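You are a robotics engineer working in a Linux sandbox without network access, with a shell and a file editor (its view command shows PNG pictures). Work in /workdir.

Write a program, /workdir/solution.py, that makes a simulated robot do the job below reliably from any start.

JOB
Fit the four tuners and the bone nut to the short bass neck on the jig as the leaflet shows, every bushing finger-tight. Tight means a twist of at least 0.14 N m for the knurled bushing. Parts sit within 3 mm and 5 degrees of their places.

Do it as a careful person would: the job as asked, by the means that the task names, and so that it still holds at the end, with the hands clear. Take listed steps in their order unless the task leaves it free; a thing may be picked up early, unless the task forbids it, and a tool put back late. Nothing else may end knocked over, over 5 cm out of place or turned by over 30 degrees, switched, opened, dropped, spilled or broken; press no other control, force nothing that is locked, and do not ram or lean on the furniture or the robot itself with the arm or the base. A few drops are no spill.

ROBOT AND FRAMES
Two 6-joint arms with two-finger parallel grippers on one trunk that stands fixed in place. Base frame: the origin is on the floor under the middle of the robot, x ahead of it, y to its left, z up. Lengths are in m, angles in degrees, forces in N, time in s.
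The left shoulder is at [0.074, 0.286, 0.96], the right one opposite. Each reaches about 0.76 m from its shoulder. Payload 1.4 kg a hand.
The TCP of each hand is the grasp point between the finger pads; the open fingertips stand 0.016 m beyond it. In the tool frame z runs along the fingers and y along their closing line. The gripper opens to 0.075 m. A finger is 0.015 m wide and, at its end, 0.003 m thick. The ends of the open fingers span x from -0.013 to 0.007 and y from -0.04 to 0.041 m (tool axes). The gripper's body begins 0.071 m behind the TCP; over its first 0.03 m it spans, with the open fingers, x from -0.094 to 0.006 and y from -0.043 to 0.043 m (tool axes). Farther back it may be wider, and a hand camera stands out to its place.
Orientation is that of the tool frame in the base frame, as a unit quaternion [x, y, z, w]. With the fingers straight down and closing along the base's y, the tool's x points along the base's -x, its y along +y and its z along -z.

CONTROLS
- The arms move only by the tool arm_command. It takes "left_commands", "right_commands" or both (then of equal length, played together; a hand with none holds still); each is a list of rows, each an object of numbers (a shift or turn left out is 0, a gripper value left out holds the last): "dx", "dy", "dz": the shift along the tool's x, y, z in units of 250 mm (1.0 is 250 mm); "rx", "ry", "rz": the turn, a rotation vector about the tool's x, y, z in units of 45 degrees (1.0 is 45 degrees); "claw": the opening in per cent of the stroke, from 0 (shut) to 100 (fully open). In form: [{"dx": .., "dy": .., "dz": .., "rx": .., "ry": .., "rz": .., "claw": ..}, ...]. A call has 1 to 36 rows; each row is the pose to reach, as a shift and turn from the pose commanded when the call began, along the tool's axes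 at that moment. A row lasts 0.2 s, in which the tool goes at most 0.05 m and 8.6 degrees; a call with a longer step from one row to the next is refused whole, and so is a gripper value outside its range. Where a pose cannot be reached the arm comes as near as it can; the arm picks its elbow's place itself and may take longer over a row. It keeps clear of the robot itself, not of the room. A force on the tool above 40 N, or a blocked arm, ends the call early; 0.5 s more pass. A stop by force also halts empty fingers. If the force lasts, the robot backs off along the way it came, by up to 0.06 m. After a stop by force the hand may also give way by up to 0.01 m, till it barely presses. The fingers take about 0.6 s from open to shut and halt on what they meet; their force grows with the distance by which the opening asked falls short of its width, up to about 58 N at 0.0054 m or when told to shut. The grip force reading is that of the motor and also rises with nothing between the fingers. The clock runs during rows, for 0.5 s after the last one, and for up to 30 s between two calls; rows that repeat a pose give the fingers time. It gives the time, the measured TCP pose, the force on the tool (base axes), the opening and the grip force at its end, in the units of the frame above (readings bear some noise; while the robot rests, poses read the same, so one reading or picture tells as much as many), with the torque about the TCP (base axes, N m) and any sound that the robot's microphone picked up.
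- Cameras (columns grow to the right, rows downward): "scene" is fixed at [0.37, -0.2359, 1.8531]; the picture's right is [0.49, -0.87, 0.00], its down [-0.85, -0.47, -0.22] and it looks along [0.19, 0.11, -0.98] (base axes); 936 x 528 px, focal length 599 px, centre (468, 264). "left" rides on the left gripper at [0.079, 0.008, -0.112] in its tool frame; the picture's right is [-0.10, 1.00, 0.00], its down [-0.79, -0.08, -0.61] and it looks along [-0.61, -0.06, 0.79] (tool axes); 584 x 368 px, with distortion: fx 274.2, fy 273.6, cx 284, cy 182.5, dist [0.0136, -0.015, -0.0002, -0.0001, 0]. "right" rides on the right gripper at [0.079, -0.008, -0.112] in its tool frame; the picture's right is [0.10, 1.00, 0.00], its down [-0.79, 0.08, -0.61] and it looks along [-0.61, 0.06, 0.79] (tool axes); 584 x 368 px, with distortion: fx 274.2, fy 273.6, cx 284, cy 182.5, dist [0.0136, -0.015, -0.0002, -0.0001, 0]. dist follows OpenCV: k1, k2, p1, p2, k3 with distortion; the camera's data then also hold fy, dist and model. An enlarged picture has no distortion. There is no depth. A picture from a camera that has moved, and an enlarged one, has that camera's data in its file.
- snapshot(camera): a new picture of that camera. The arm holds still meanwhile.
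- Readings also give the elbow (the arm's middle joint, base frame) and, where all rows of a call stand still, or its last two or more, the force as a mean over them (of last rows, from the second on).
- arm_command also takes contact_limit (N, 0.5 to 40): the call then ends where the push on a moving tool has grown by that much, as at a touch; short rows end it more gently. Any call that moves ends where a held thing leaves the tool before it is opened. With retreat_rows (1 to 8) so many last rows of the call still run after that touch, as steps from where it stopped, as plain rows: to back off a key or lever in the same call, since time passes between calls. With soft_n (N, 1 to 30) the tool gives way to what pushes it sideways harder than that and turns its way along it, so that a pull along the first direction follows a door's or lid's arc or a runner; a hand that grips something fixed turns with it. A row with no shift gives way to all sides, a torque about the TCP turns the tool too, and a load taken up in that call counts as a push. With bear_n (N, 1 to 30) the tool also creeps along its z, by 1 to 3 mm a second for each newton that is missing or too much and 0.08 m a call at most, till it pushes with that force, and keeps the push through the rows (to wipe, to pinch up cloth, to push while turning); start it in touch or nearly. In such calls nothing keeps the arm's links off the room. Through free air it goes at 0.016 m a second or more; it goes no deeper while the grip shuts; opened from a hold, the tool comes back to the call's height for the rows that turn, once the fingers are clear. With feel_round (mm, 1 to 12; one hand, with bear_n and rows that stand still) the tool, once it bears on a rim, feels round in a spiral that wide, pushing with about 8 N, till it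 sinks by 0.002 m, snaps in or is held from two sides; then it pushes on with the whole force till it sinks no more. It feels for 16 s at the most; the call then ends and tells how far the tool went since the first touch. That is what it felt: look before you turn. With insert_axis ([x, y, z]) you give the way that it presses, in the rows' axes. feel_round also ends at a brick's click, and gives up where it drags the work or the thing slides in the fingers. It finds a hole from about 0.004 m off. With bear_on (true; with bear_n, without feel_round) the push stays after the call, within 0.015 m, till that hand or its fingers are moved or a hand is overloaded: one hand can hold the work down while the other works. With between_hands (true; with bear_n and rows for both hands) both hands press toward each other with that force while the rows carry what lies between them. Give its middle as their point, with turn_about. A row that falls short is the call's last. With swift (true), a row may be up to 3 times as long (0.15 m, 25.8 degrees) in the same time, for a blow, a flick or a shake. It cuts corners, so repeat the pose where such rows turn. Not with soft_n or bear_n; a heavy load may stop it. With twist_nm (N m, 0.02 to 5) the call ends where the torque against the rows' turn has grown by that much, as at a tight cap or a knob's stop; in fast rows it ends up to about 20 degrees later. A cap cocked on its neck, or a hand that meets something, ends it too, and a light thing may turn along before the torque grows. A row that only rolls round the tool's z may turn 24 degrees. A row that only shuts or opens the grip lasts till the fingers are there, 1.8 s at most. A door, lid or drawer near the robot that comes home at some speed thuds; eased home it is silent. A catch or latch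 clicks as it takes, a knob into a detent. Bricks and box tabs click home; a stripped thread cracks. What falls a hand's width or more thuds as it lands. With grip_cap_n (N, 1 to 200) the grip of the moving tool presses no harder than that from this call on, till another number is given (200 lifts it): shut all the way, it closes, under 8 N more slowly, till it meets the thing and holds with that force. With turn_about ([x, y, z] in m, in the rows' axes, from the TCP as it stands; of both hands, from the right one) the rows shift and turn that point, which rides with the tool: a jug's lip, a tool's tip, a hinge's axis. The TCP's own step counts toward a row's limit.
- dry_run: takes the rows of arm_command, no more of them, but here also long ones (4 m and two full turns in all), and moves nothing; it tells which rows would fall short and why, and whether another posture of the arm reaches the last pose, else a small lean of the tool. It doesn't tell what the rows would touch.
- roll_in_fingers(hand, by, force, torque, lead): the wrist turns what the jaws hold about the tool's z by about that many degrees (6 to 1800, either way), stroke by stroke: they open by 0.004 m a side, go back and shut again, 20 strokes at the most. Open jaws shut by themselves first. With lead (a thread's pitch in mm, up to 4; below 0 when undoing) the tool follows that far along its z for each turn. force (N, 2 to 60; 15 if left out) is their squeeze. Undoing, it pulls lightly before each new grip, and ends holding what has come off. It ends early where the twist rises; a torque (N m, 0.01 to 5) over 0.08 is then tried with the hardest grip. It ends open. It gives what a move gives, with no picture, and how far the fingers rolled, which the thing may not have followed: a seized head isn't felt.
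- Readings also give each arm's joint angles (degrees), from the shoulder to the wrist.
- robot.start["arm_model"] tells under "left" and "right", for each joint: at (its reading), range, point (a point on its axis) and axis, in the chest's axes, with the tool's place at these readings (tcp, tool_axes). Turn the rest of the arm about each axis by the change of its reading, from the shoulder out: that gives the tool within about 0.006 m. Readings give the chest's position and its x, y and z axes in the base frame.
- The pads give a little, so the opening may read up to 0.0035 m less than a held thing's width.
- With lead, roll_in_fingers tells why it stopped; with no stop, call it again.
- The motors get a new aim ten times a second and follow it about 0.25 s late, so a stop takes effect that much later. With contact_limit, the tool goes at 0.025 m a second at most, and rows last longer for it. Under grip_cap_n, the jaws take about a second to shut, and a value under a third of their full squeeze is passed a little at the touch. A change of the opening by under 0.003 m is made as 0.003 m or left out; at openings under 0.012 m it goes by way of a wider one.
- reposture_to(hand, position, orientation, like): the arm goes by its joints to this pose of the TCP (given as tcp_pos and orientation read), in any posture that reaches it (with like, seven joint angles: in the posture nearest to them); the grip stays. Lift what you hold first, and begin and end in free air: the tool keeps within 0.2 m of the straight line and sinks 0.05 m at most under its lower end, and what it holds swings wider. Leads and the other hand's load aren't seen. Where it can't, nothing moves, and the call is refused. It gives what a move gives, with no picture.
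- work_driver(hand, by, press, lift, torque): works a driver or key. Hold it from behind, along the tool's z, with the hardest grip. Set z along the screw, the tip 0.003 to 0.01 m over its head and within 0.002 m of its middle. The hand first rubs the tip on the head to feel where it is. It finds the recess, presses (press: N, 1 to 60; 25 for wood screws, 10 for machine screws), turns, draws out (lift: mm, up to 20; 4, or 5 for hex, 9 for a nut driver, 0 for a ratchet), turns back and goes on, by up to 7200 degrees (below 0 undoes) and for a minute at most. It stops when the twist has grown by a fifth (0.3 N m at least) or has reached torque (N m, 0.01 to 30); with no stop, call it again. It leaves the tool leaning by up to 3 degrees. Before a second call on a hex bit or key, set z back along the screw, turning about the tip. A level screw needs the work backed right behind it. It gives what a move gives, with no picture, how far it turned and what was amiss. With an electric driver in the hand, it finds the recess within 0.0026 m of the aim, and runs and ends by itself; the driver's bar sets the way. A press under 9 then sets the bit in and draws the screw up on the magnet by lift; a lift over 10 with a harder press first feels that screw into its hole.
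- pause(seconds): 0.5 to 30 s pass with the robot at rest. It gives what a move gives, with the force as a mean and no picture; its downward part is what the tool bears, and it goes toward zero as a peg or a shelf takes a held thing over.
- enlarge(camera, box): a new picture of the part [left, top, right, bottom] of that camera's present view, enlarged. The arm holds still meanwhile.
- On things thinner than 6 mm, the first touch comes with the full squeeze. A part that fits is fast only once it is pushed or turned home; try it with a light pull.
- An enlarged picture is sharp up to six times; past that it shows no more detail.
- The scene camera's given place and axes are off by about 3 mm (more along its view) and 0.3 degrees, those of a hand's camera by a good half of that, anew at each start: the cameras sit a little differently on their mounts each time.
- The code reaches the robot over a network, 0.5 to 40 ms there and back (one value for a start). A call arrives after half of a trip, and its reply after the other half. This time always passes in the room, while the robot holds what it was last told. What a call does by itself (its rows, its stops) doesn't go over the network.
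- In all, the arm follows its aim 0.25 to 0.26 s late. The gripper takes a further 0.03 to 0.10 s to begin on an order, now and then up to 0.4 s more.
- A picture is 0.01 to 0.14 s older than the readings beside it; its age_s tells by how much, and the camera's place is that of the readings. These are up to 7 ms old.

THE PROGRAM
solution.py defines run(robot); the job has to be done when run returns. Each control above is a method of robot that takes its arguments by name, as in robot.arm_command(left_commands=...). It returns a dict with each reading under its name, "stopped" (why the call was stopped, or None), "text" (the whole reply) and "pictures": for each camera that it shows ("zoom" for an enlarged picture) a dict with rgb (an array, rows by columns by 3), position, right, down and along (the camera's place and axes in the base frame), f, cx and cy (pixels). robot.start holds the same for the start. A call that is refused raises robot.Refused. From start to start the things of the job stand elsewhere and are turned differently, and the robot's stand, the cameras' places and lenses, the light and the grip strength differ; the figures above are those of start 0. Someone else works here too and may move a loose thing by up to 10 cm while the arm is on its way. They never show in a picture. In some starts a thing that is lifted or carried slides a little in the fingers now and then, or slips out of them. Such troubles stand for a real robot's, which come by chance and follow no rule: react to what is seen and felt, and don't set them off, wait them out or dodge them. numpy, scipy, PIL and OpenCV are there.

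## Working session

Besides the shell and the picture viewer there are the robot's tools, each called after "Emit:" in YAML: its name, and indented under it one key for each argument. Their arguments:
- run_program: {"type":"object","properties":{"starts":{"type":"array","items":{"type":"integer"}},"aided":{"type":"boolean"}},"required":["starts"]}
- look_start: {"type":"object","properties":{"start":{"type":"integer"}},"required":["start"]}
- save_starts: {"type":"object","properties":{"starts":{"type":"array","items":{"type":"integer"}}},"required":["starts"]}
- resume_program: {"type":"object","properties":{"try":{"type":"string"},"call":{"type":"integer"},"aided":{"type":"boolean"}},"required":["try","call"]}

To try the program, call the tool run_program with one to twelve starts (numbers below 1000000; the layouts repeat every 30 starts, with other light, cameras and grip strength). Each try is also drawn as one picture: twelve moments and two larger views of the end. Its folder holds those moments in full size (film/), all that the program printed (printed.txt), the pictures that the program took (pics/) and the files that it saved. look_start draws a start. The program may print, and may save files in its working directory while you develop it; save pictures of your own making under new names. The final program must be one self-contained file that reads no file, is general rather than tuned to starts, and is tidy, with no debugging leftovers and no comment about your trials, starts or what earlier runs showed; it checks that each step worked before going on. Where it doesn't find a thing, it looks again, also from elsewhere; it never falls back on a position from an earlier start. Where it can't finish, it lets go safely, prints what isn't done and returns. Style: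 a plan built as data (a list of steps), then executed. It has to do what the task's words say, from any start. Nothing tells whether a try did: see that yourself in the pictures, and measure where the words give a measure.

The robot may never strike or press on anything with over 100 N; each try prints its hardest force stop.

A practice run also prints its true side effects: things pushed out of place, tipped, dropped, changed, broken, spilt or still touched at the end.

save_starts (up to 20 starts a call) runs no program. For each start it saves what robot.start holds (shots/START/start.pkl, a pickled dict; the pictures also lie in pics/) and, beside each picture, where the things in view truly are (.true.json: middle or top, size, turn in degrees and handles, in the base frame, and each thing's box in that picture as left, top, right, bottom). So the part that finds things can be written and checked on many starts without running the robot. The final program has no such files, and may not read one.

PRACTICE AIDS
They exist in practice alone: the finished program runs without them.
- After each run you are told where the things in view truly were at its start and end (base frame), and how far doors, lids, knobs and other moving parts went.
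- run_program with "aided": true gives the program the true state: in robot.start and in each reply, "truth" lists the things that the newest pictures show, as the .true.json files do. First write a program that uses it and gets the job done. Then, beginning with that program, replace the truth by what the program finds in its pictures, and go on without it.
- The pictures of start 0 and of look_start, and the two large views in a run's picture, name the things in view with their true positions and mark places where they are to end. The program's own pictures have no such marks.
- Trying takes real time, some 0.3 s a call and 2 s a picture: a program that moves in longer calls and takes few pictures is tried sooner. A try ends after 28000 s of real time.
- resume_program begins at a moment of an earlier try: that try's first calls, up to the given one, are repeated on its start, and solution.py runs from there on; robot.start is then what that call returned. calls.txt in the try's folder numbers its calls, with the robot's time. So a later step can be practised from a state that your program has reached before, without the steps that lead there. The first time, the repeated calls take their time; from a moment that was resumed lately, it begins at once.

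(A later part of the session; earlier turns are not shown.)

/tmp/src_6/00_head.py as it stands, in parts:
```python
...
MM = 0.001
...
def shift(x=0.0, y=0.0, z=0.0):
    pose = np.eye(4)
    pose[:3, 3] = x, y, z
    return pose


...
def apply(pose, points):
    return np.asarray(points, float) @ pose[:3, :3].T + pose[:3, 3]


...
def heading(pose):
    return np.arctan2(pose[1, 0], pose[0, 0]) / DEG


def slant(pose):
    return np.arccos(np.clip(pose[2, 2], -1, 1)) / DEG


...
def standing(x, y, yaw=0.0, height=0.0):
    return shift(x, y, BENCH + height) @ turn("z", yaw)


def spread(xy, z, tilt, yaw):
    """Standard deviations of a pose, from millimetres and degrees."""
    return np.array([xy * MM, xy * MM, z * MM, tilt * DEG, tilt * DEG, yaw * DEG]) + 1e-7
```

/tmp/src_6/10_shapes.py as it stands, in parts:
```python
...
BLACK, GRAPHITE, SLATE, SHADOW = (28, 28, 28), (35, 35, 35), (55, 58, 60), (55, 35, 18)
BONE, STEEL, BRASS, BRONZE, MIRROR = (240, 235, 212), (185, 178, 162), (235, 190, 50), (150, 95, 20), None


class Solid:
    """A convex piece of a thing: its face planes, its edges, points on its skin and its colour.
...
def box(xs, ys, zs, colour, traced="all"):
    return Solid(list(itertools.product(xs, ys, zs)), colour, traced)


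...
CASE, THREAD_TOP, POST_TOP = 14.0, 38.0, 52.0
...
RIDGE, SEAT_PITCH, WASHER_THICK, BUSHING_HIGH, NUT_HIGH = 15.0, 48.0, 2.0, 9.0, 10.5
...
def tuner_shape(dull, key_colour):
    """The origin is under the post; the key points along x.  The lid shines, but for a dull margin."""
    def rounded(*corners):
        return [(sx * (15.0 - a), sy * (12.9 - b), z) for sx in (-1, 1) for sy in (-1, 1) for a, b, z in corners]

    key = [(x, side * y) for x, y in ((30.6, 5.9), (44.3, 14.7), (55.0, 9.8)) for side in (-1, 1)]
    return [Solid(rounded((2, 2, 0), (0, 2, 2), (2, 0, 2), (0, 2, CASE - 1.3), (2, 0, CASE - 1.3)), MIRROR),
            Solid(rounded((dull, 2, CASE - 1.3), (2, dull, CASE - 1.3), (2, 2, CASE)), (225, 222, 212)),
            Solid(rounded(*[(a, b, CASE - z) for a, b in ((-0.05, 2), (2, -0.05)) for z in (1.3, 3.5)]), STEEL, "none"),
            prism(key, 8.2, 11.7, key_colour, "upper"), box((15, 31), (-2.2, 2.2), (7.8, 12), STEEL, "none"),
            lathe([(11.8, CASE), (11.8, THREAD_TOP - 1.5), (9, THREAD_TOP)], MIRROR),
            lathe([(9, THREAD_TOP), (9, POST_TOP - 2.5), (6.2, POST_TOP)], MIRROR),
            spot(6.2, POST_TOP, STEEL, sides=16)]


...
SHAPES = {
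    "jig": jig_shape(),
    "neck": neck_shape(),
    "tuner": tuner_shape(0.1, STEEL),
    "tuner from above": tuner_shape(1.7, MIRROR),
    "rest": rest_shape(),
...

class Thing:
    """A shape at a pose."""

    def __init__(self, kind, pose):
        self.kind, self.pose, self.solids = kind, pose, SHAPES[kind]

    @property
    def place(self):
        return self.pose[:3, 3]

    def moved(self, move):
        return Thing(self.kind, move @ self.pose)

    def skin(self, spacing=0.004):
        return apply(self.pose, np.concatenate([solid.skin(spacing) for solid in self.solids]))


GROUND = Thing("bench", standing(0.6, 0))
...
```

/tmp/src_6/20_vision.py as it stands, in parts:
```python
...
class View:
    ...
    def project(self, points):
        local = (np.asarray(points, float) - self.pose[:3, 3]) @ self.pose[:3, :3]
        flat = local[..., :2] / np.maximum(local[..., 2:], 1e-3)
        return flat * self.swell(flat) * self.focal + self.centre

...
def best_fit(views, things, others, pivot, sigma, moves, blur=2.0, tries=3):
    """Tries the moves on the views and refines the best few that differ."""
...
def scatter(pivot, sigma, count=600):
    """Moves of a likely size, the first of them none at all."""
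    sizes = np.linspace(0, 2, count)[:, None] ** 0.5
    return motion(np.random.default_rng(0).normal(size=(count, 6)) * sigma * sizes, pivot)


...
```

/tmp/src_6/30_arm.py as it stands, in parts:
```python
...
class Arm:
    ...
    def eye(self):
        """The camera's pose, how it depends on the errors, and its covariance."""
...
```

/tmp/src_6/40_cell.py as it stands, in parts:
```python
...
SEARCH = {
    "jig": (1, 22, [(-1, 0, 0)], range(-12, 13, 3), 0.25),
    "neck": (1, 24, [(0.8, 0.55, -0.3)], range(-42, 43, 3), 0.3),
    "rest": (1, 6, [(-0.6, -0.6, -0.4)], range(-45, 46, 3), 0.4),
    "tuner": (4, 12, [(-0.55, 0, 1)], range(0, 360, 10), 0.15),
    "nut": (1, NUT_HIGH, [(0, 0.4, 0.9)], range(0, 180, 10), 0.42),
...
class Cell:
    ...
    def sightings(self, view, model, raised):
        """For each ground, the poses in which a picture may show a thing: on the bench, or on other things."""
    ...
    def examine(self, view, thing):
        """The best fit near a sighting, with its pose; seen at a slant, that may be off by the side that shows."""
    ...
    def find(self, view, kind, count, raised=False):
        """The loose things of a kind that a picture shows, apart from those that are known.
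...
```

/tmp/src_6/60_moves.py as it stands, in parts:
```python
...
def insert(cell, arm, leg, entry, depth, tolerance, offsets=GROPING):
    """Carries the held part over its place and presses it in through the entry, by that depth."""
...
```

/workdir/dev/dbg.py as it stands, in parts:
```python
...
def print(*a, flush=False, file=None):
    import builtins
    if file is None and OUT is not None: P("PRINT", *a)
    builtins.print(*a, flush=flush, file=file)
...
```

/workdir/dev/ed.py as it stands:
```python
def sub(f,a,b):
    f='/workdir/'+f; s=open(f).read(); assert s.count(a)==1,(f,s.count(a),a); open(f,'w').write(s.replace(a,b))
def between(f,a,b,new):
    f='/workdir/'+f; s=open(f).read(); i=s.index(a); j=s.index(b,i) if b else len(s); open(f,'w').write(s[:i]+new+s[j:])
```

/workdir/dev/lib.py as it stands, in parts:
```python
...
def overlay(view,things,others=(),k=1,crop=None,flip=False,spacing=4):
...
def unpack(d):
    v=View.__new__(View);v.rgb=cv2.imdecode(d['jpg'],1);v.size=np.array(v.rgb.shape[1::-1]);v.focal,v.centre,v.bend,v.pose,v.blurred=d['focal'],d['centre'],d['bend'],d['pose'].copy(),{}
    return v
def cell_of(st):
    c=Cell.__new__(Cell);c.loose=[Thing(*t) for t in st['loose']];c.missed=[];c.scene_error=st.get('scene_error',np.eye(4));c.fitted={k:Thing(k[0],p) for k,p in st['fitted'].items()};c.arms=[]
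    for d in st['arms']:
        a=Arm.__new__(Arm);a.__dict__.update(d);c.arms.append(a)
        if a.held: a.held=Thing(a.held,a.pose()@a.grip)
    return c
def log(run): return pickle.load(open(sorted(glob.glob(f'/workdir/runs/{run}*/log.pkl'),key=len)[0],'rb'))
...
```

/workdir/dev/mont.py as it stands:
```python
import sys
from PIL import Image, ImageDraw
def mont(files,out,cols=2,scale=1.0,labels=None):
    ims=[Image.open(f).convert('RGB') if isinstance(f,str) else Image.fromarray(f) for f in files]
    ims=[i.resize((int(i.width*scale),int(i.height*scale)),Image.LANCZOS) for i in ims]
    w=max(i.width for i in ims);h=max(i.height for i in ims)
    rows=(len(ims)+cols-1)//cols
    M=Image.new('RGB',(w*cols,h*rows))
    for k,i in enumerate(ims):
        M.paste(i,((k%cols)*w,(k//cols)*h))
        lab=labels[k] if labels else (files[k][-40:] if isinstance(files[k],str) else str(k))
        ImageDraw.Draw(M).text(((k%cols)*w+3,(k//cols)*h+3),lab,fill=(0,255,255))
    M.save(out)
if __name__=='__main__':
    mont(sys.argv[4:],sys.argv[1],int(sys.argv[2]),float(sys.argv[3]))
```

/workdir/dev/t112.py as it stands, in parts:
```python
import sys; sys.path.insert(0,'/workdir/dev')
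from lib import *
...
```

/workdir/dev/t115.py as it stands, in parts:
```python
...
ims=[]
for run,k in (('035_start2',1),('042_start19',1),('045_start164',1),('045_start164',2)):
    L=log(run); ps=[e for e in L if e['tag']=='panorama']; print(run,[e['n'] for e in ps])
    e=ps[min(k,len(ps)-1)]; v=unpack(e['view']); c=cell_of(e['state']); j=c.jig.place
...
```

View /tmp/a.png

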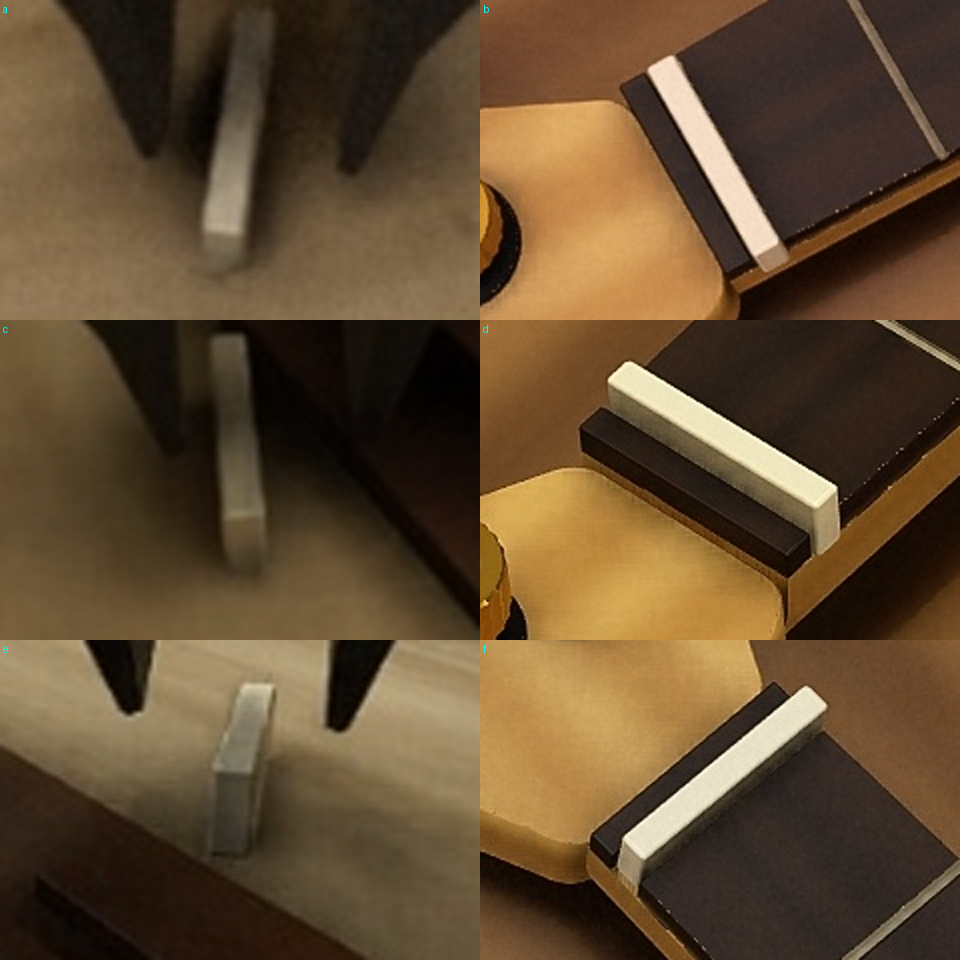

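```bash
cd /workdir; cat > /tmp/e.py <<'E'
import sys; sys.path.insert(0,'/workdir/dev')
from ed import *
f='src/10_shapes.py'
sub(f,'''class Thing:
    """A shape at a pose."""
''','''def tipped(kind, down, height):
    """The pose of a part that lies with that direction down, its top toward x and its axis at that height over 0."""
    up = -np.array(down) / np.linalg.norm(down)
    across = np.cross(up, (0, 0, 1)) / np.hypot(*up[:2])
    pose = np.eye(4)
    pose[:3, :3] = np.cross(across, up), across, up
    lowest = min((solid.corners @ up).min() for solid in SHAPES[kind])
    return shift(-pose[0, 2] * height * MM, 0, -lowest) @ pose


TIPPED = {"tuner on its left": tipped("tuner", (-0.03, 0.97, 0.23), 31),
          "tuner on its right": tipped("tuner", (-0.03, -0.97, 0.23), 31),
          "tuner on its back": tipped("tuner", (-0.96, 0, 0.28), 31),
          "nut on its side": tipped("nut", (0, 1, 0), NUT_HIGH / 2)}
SHAPES.update({kind: [Solid(apply(pose, solid.corners) / MM, solid.colour, "all" if len(solid.ends) else "none")
                      for solid in SHAPES[kind.split()[0]]] for kind, pose in TIPPED.items()})


class Thing:
    """A shape at a pose."""
''')
E
python /tmp/e.py; cat > dev/t119.py <<'E'
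from lib import *
ims=[]
for run,k in (('045_start164',2),('042_start19',1)):
    L=log(run); ps=[e for e in L if e['tag']=='panorama']; e=ps[k]; v=unpack(e['view']); c=cell_of(e['state'])
    c.loose=[]
    for kind in ('neck','rest'): c.loose+=c.find(v,kind,1)
    for raised in (False,True):
      for shape in ['tuner from above']+[k for k in TIPPED if 'tuner' in k]:
        t0=time.time()
        for poses in c.sightings(v,Thing(shape,standing(0,0)),raised):
            for pose,score in poses[:5]:
                fit,p=c.examine(v,Thing(shape,pose))
                print(run,raised,shape,(p[:3,3]/MM).round(),'%.0f sl %.0f  score %.2f q %.2f n %d'%(heading(p),slant(p),score,fit.quality,fit.count))
        print('  %.1f s'%(time.time()-t0))
E
cd dev; python t119.py
```

```text
045_start164 False tuner from above [447. 221. 740.] 50 sl 0  score 0.41 q 0.34 n 133
045_start164 False tuner from above [476. 257. 740.] -128 sl 0  score 0.35 q 0.30 n 131
045_start164 False tuner from above [475. 213. 740.] 91 sl 0  score 0.28 q 0.36 n 132
045_start164 False tuner from above [433. 232. 740.] 30 sl 0  score 0.27 q 0.30 n 136
  1.3 s
045_start164 False tuner on its left [479. 224. 740.] -59 sl 0  score 0.43 q 0.33 n 110
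045_start164 False tuner on its left [456. 238. 740.] -140 sl 0  score 0.40 q 0.24 n 113
045_start164 False tuner on its left [490. 232. 740.] -60 sl 0  score 0.37 q 0.23 n 110
045_start164 False tuner on its left [480. 233. 740.] -49 sl 0  score 0.37 q 0.30 n 106
045_start164 False tuner on its left [408. 229. 740.] 119 sl 0  score 0.35 q 0.19 n 77
  1.4 s
045_start164 False tuner on its right [471. 264. 740.] 122 sl 0  score 0.41 q 0.27 n 73
045_start164 False tuner on its right [449. 233. 740.] -166 sl 0  score 0.40 q 0.42 n 111
045_start164 False tuner on its right [436. 226. 740.] -130 sl 0  score 0.31 q 0.27 n 117
045_start164 False tuner on its right [421. 191. 740.] -61 sl 0  score 0.31 q 0.12 n 113
045_start164 False tuner on its right [446. 203. 740.] -60 sl 0  score 0.30 q 0.21 n 114
  1.4 s
045_start164 False tuner on its back [453. 238. 740.] -140 sl 0  score 0.52 q 0.23 n 111
045_start164 False tuner on its back [496. 265. 740.] 20 sl 0  score 0.36 q 0.21 n 73
045_start164 False tuner on its back [472. 250. 740.] 109 sl 0  score 0.36 q 0.29 n 80
045_start164 False tuner on its back [493. 274. 740.] 40 sl 0  score 0.36 q 0.19 n 78
045_start164 False tuner on its back [ 583. -445.  740.] 70 sl 0  score 0.35 q 0.08 n 146
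  1.6 s
045_start164 True tuner from above [547. 216. 769.] 0 sl 0  score 0.30 q 0.27 n 140
045_start164 True tuner from above [ 456. -113.  744.] 91 sl 19  score 0.27 q 0.13 n 172
045_start164 True tuner from above [456. -75. 744.] -89 sl 18  score 0.27 q 0.14 n 159
  1.1 s
045_start164 True tuner on its left [543. 210. 754.] -178 sl 36  score 0.37 q 0.22 n 86
045_start164 True tuner on its left [572.  32. 758.] -180 sl 36  score 0.36 q 0.10 n 113
045_start164 True tuner on its left [570. 196. 769.] -82 sl 0  score 0.36 q 0.27 n 113
045_start164 True tuner on its left [545. 166. 754.] -180 sl 36  score 0.36 q 0.17 n 75
045_start164 True tuner on its left [573.  56. 758.] 180 sl 36  score 0.35 q 0.14 n 113
045_start164 True tuner on its left [402. -96. 740.] -69 sl 0  score 0.32 q 0.29 n 139
045_start164 True tuner on its left [ 398. -125.  740.] 90 sl 0  score 0.27 q 0.12 n 104
045_start164 True tuner on its left [444.  97. 746.] -90 sl 0  score 0.27 q 0.11 n 120
045_start164 True tuner on its left [664. 293. 791.] 79 sl 43  score 0.30 q 0.17 n 69
045_start164 True tuner on its left [627. 278. 768.] 176 sl 31  score 0.30 q 0.38 n 80
045_start164 True tuner on its left [627. 321. 768.] 175 sl 31  score 0.30 q 0.32 n 77
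045_start164 True tuner on its left [711. 221. 751.] -179 sl 25  score 0.29 q 0.27 n 93
045_start164 True tuner on its left [711. 237. 751.] -179 sl 25  score 0.29 q 0.30 n 90
  2.3 s
045_start164 True tuner on its right [541. 212. 754.] -168 sl 36  score 0.41 q 0.22 n 94
045_start164 True tuner on its right [573. 106. 758.] 180 sl 36  score 0.35 q 0.13 n 110
045_start164 True tuner on its right [571.  82. 758.] 180 sl 36  score 0.35 q 0.13 n 107
045_start164 True tuner on its right [572.  54. 758.] 180 sl 36  score 0.35 q 0.15 n 108
045_start164 True tuner on its right [571.  34. 758.] 180 sl 36  score 0.35 q 0.18 n 111
045_start164 True tuner on its right [ 460. -121.  744.] 99 sl 9  score 0.31 q 0.16 n 106
045_start164 True tuner on its right [420. 118. 746.] -171 sl 0  score 0.28 q 0.19 n 119
045_start164 True tuner on its right [621. 313. 767.] -162 sl 41  score 0.30 q 0.37 n 101
045_start164 True tuner on its right [711. 243. 751.] 179 sl 25  score 0.29 q 0.28 n 87
045_start164 True tuner on its right [711. 225. 751.] -180 sl 25  score 0.29 q 0.24 n 92
045_start164 True tuner on its right [621. 355. 767.] -162 sl 41  score 0.27 q 0.28 n 104
045_start164 True tuner on its right [607. 369. 758.] -90 sl 10  score 0.26 q 0.21 n 107
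  2.2 s
045_start164 True tuner on its back [567. 239. 766.] -101 sl 10  score 0.29 q 0.22 n 129
045_start164 True tuner on its back [569. 275. 762.] 101 sl 0  score 0.29 q 0.28 n 78
045_start164 True tuner on its back [567. 301. 762.] 100 sl 0  score 0.28 q 0.14 n 80
045_start164 True tuner on its back [567. 260. 762.] 100 sl 0  score 0.27 q 0.17 n 79
045_start164 True tuner on its back [569. 348. 762.] -111 sl 0  score 0.26 q 0.17 n 107
045_start164 True tuner on its back [536. 210. 754.] -160 sl 36  score 0.46 q 0.19 n 100
045_start164 True tuner on its back [569. 196. 769.] -70 sl 0  score 0.39 q 0.26 n 110
045_start164 True tuner on its back [555. 212. 769.] -20 sl 0  score 0.33 q 0.25 n 83
045_start164 True tuner on its back [568.  60. 769.] 80 sl 0  score 0.31 q 0.21 n 87
045_start164 True tuner on its back [570.  24. 769.] -80 sl 0  score 0.31 q 0.25 n 124
045_start164 True tuner on its back [ 459. -109.  745.] -99 sl 20  score 0.36 q 0.13 n 137
045_start164 True tuner on its back [ 457. -121.  742.] -101 sl 21  score 0.35 q 0.09 n 141
045_start164 True tuner on its back [458. -70. 745.] 99 sl 20  score 0.32 q 0.11 n 102
045_start164 True tuner on its back [458. -59. 745.] 100 sl 19  score 0.32 q 0.11 n 107
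045_start164 True tuner on its back [453. -18. 745.] -100 sl 19  score 0.31 q 0.17 n 134
045_start164 True tuner on its back [673. 315. 789.] -10 sl 45  score 0.37 q 0.13 n 70
045_start164 True tuner on its back [674. 361. 789.] -10 sl 45  score 0.37 q 0.09 n 69
045_start164 True tuner on its back [ 720. -111.  757.] -97 sl 48  score 0.33 q 0.21 n 135
045_start164 True tuner on its back [661. 338. 790.] 80 sl 43  score 0.33 q 0.10 n 67
045_start164 True tuner on its back [662. 296. 790.] 80 sl 43  score 0.32 q 0.13 n 74
  2.9 s
042_start19 False tuner from above [389. 329. 740.] 5 sl 0  score 0.94 q 0.79 n 162
042_start19 False tuner from above [431. 330. 740.] -179 sl 0  score 0.68 q 0.34 n 162
042_start19 False tuner from above [391. 319. 740.] 18 sl 0  score 0.47 q 0.42 n 155
042_start19 False tuner from above [455. 295. 740.] 120 sl 0  score 0.38 q 0.15 n 164
042_start19 False tuner from above [454. 370. 740.] -120 sl 0  score 0.38 q 0.16 n 168
  1.4 s
042_start19 False tuner on its left [393. 350. 740.] 79 sl 0  score 0.44 q 0.28 n 85
042_start19 False tuner on its left [433. 310. 740.] -77 sl 0  score 0.42 q 0.27 n 91
042_start19 False tuner on its left [413. 327. 740.] -172 sl 0  score 0.41 q 0.30 n 93
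042_start19 False tuner on its left [379. 332. 740.] 118 sl 0  score 0.32 q 0.26 n 88
042_start19 False tuner on its left [449. 319. 740.] -30 sl 0  score 0.31 q 0.15 n 93
  1.4 s
042_start19 False tuner on its right [425. 353. 740.] 110 sl 0  score 0.43 q 0.23 n 85
042_start19 False tuner on its right [410. 336. 740.] 170 sl 0  score 0.37 q 0.26 n 90
042_start19 False tuner on its right [413. 327. 740.] -172 sl 0  score 0.37 q 0.30 n 92
042_start19 False tuner on its right [391. 306. 740.] -80 sl 0  score 0.36 q 0.22 n 90
042_start19 False tuner on its right [446. 350. 740.] 50 sl 0  score 0.31 q 0.17 n 88
  1.4 s
042_start19 False tuner on its back [406. 327. 740.] 1 sl 0  score 0.61 q 0.36 n 79
042_start19 False tuner on its back [445. 346. 740.] 51 sl 0  score 0.46 q 0.24 n 71
042_start19 False tuner on its back [449. 320. 740.] -29 sl 0  score 0.45 q 0.19 n 85
042_start19 False tuner on its back [371. 322. 740.] -171 sl 0  score 0.45 q 0.35 n 85
042_start19 False tuner on its back [389. 345. 740.] 90 sl 0  score 0.44 q 0.28 n 74
  1.5 s
042_start19 True tuner from above [623. 301. 758.] 29 sl 0  score 0.45 q 0.44 n 124
042_start19 True tuner from above [710. 281. 758.] 90 sl 0  score 0.33 q 0.18 n 130
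042_start19 True tuner from above [678. 296. 765.] 50 sl 0  score 0.32 q 0.35 n 165
042_start19 True tuner from above [724. 284. 758.] 110 sl 0  score 0.32 q 0.09 n 139
042_start19 True tuner from above [673. 396. 764.] -37 sl 27  score 0.31 q 0.10 n 133
  1.2 s
042_start19 True tuner on its left [591. 148. 764.] -180 sl 14  score 0.32 q 0.20 n 104
042_start19 True tuner on its left [590. 166. 749.] -178 sl 24  score 0.32 q 0.08 n 63
042_start19 True tuner on its left [590.  73. 765.] 179 sl 16  score 0.31 q 0.13 n 113
042_start19 True tuner on its left [593. 115. 764.] -178 sl 15  score 0.31 q 0.20 n 103
042_start19 True tuner on its left [590. 180. 749.] -178 sl 24  score 0.31 q 0.08 n 65
042_start19 True tuner on its left [ 385. -130.  740.] -10 sl 0  score 0.31 q 0.20 n 85
042_start19 True tuner on its left [ 385. -149.  740.] -11 sl 0  score 0.30 q 0.19 n 85
042_start19 True tuner on its left [385. -95. 743.] -10 sl 8  score 0.29 q 0.22 n 91
042_start19 True tuner on its left [ 386. -109.  743.] -10 sl 8  score 0.28 q 0.25 n 91
042_start19 True tuner on its left [385. -74. 744.] -10 sl 8  score 0.28 q 0.23 n 95
042_start19 True tuner on its left [639. 323. 762.] 60 sl 10  score 0.45 q 0.48 n 81
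042_start19 True tuner on its left [669. 346. 791.] 80 sl 43  score 0.42 q 0.22 n 82
042_start19 True tuner on its left [709. 305. 768.] -86 sl 40  score 0.42 q 0.24 n 77
042_start19 True tuner on its left [708. 348. 773.] -81 sl 25  score 0.42 q 0.30 n 101
042_start19 True tuner on its left [681. 368. 789.] -13 sl 45  score 0.39 q 0.28 n 84
  2.0 s
042_start19 True tuner on its right [591. 152. 764.] -180 sl 14  score 0.32 q 0.18 n 105
042_start19 True tuner on its right [590. 165. 749.] 178 sl 24  score 0.32 q 0.09 n 66
042_start19 True tuner on its right [593. 114. 764.] 179 sl 15  score 0.31 q 0.20 n 110
042_start19 True tuner on its right [590. 181. 749.] 177 sl 24  score 0.31 q 0.10 n 68
042_start19 True tuner on its right [592. 100. 765.] 180 sl 16  score 0.31 q 0.12 n 115
042_start19 True tuner on its right [ 385. -130.  740.] 11 sl 0  score 0.30 q 0.18 n 93
042_start19 True tuner on its right [ 385. -158.  740.] 11 sl 0  score 0.30 q 0.18 n 93
042_start19 True tuner on its right [385. -75. 744.] 11 sl 8  score 0.25 q 0.23 n 94
042_start19 True tuner on its right [680. 365. 785.] -172 sl 32  score 0.49 q 0.27 n 128
042_start19 True tuner on its right [619. 285. 758.] -113 sl 0  score 0.42 q 0.38 n 95
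042_start19 True tuner on its right [704. 347. 770.] 99 sl 2  score 0.38 q 0.35 n 76
042_start19 True tuner on its right [640. 294. 758.] -29 sl 0  score 0.36 q 0.36 n 79
042_start19 True tuner on its right [640. 284. 763.] -73 sl 15  score 0.33 q 0.42 n 81
  1.8 s
042_start19 True tuner on its back [ 595. -185.  740.] 80 sl 0  score 0.28 q 0.09 n 70
042_start19 True tuner on its back [ 566. -121.  769.] 170 sl 0  score 0.26 q 0.26 n 93
042_start19 True tuner on its back [581. 129. 757.] -100 sl 35  score 0.26 q 0.12 n 102
042_start19 True tuner on its back [ 567. -137.  769.] 170 sl 0  score 0.26 q 0.34 n 91
042_start19 True tuner on its back [564. -94. 769.] -160 sl 0  score 0.25 q 0.24 n 85
042_start19 True tuner on its back [392. -45. 740.] 80 sl 0  score 0.33 q 0.18 n 81
042_start19 True tuner on its back [391. -78. 740.] -80 sl 0  score 0.31 q 0.15 n 73
042_start19 True tuner on its back [ 419. -156.  740.] 170 sl 0  score 0.30 q 0.15 n 83
042_start19 True tuner on its back [392. -96. 740.] -80 sl 0  score 0.30 q 0.13 n 76
042_start19 True tuner on its back [390. -21. 740.] 79 sl 0  score 0.29 q 0.16 n 80
042_start19 True tuner on its back [680. 317. 794.] -170 sl 44  score 0.58 q 0.23 n 138
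042_start19 True tuner on its back [670. 343. 790.] 80 sl 43  score 0.48 q 0.18 n 88
042_start19 True tuner on its back [711. 348. 770.] 81 sl 0  score 0.43 q 0.19 n 76
042_start19 True tuner on its back [686. 377. 767.] 150 sl 7  score 0.42 q 0.22 n 74
042_start19 True tuner on its back [711. 303. 764.] -79 sl 16  score 0.41 q 0.15 n 79
  1.8 s
```

```bash
cd /workdir; cat > dev/t120.py <<'E'
from lib import *
ims=[]
for run,k,shape,pose in (('045_start164',2,'tuner on its right',standing(.449,.233,-166)),('042_start19',1,'tuner on its left',standing(.639,.323,60,0.022))):
    L=log(run); ps=[e for e in L if e['tag']=='panorama']; e=ps[k]; v=unpack(e['view']); c=cell_of(e['state']); v0=unpack(ps[0]['view'])
    t=Thing(shape,pose); p=v.project(t.place).astype(int); crop=(p[0]-80,p[1]-70,p[0]+80,p[1]+70)
    fit=best_fit([v],[t],list(c.fitted.values())+[GROUND],t.place,spread(5,0,0 if k==2 else 10,8),scatter(t.place,spread(4,0,0 if k==2 else 10,8),3000),1.5,6); t=t.moved(fit.move); print(fit.quality,t.place,heading(t.pose),slant(t.pose))
    ims.append(overlay(v,[],[],4,crop)); ims.append(overlay(v,[t],[GROUND],4,crop,spacing=2))
    d=np.abs(cv2.GaussianBlur(v.rgb,(0,0),1).astype(int)-cv2.GaussianBlur(v0.rgb,(0,0),1)).clip(0,80)*3
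    ims.append(cv2.resize(d.astype(np.uint8)[crop[1]:crop[3],crop[0]:crop[2]],None,fx=4,fy=4))
mont(ims,'/tmp/a.png',3,0.85,list('abcdef'))
E
cd dev; python t120.py
```

```text
0.7402282797027383 [0.44 0.23 0.74] -161.26451420770687 1.4787793334710982e-06
0.5126739842924328 [0.64 0.32 0.76] 59.14530828654264 5.123013293017782
```

View /tmp/a.png

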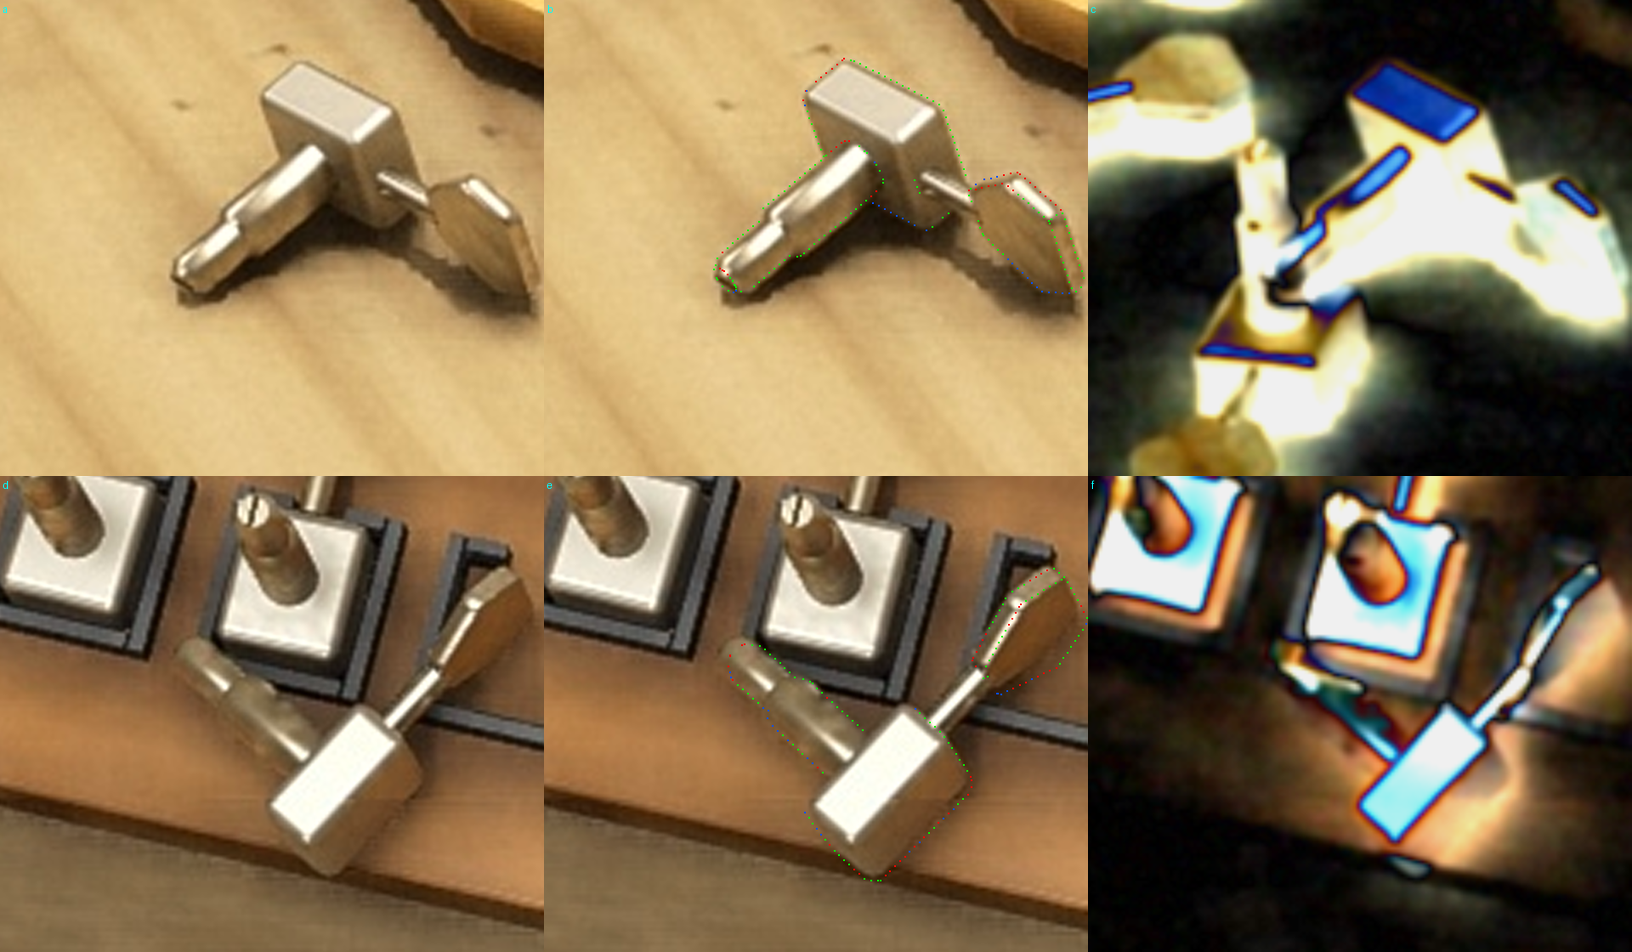

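```bash
cd /workdir; cat > /tmp/e.py <<'E'
import sys; sys.path.insert(0,'/workdir/dev')
from ed import *
f='src/10_shapes.py'
between(f,'def tipped(kind','class Thing:','''def tip_over(name, down, height, shine=None):
    """Adds the shape of a part that lies with that direction down, and gives the pose of the part in it.

    The origin is under the part's axis at that height, and the top lies toward x.  Of a metal part,
    only the face that is turned up shines.
    """
    solids, up = SHAPES[name.split()[0]], -np.array(down) / np.linalg.norm(down)
    across, pose = np.cross(up, (0, 0, 1)) / np.hypot(*up[:2]), np.eye(4)
    pose[:3, :3] = np.cross(across, up), across, up
    pose[:3, 3] = -pose[0, 2] * height * MM, 0, -min((solid.corners @ up).min() for solid in solids)
    pieces = [(solid, MIRROR if shine else solid.colour) for solid in solids if len(solid.ends)]
    pieces += [(box(*shine, (1, CASE - 1), SHINE), SHINE)] if shine else []
    SHAPES[name] = [Solid(apply(pose, solid.corners) / MM, colour) for solid, colour in pieces]
    return pose


TIPPED = {name: tip_over(name, *how) for name, *how in (
    ("tuner on its left", (-0.03, 0.97, 0.23), 31, ((-14, 14), (-13, -12))),
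    ("tuner on its right", (-0.03, -0.97, 0.23), 31, ((-14, 14), (12, 13))),
    ("tuner on its back", (-0.96, 0, 0.28), 31, ((14.1, 15.1), (-12, 12))),
    ("nut on its side", (0, 1, 0), NUT_HIGH / 2))}


''')
sub(f,'(2, 2, CASE)), (225, 222, 212)),','(2, 2, CASE)), SHINE),')
sub(f,'''BONE, STEEL, BRASS, BRONZE, MIRROR = (240, 235, 212), (185, 178, 162), (235, 190, 50), (150, 95, 20), None
''','''BONE, BRASS, BRONZE = (240, 235, 212), (235, 190, 50), (150, 95, 20)
STEEL, SHINE, MIRROR = (185, 178, 162), (225, 222, 212), None
''')
E
python /tmp/e.py; cat > dev/t119.py <<'E'
from lib import *
import sys
SEARCH['tuner']=(4,26)+SEARCH['tuner'][2:]
STEEL0=STEEL
for run,k in (('045_start164',2),('042_start19',1)):
    L=log(run); ps=[e for e in L if e['tag']=='panorama']; e=ps[k]; v=unpack(e['view']); c=cell_of(e['state'])
    c.loose=[]
    for kind in ('neck','rest'): c.loose+=c.find(v,kind,1)
    for only in (False,True):
      res=[]
      for raised in (False,True):
        for shape in [k for k in TIPPED if 'tuner' in k]:
          m=Thing(shape,standing(0,0))
          if only: m.solids=m.solids[-1:]
          _mv=Thing.moved
          def mv(s,move):
              t=_mv(s,move); t.solids=s.solids; return t
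          Thing.moved=mv
          for poses in c.sightings(v,m,raised):
            for r,(pose,score) in enumerate(poses[:6]):
                fit,p=c.examine(v,Thing(shape,pose))
                res.append((fit.quality,'%s r%d %s %s %.0f sl %.0f  score %.2f q %.2f n %d'%(raised,r,shape,(p[:3,3]/MM).round(),heading(p),slant(p),score,fit.quality,fit.count)))
          Thing.moved=_mv
      print(run,'only',only); 
      for q,s in sorted(res,reverse=True)[:6]: print('   ',s)
E
cd dev; python t119.py
```

```text
045_start164 only False
    False r1 tuner on its right [444. 229. 740.] -161 sl 0  score 0.38 q 0.78 n 121
    True r3 tuner on its right [657. 299. 758.] -2 sl 0  score 0.27 q 0.53 n 72
    True r1 tuner on its right [656. 255. 758.] -2 sl 0  score 0.32 q 0.49 n 78
    True r0 tuner on its left [624. 254. 752.] 177 sl 31  score 0.33 q 0.48 n 94
    True r5 tuner on its left [558.  15. 758.] -179 sl 36  score 0.29 q 0.47 n 85
    True r2 tuner on its left [657. 293. 758.] 0 sl 0  score 0.30 q 0.47 n 66
045_start164 only True
    False r0 tuner on its right [444. 229. 740.] -161 sl 0  score 0.84 q 0.79 n 119
    False r0 tuner on its left [444. 229. 740.] -161 sl 0  score 0.84 q 0.64 n 121
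    False r0 tuner on its back [443. 226. 740.] -160 sl 0  score 0.86 q 0.55 n 116
    True r1 tuner on its right [657. 299. 758.] -2 sl 0  score 0.45 q 0.53 n 72
    True r3 tuner on its right [644. 222. 762.] -91 sl 10  score 0.41 q 0.50 n 105
    True r1 tuner on its left [657. 296. 758.] 1 sl 0  score 0.45 q 0.49 n 72
042_start19 only False
    True r2 tuner on its left [627. 318. 765.] 180 sl 20  score 0.44 q 0.44 n 118
    False r3 tuner on its right [390. 300. 740.] -89 sl 0  score 0.43 q 0.44 n 141
    True r2 tuner on its right [657. 343. 783.] -93 sl 37  score 0.45 q 0.42 n 111
    True r3 tuner on its back [682. 303. 767.] -139 sl 7  score 0.49 q 0.42 n 130
    False r3 tuner on its left [387. 341. 740.] 98 sl 0  score 0.42 q 0.39 n 124
    True r5 tuner on its right [617. 285. 749.] -111 sl 24  score 0.40 q 0.38 n 111
042_start19 only True
    True r1 tuner on its left [635. 319. 758.] 61 sl 0  score 0.88 q 0.58 n 119
    True r1 tuner on its back [633. 317. 758.] 61 sl 0  score 0.92 q 0.56 n 95
    True r1 tuner on its right [634. 319. 758.] 61 sl 0  score 0.88 q 0.48 n 123
    True r0 tuner on its back [618. 287. 749.] -119 sl 24  score 0.94 q 0.47 n 93
    True r4 tuner on its right [536. 176. 766.] -91 sl 11  score 0.38 q 0.45 n 126
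    True r0 tuner on its right [621. 294. 749.] -119 sl 24  score 0.88 q 0.45 n 113
```

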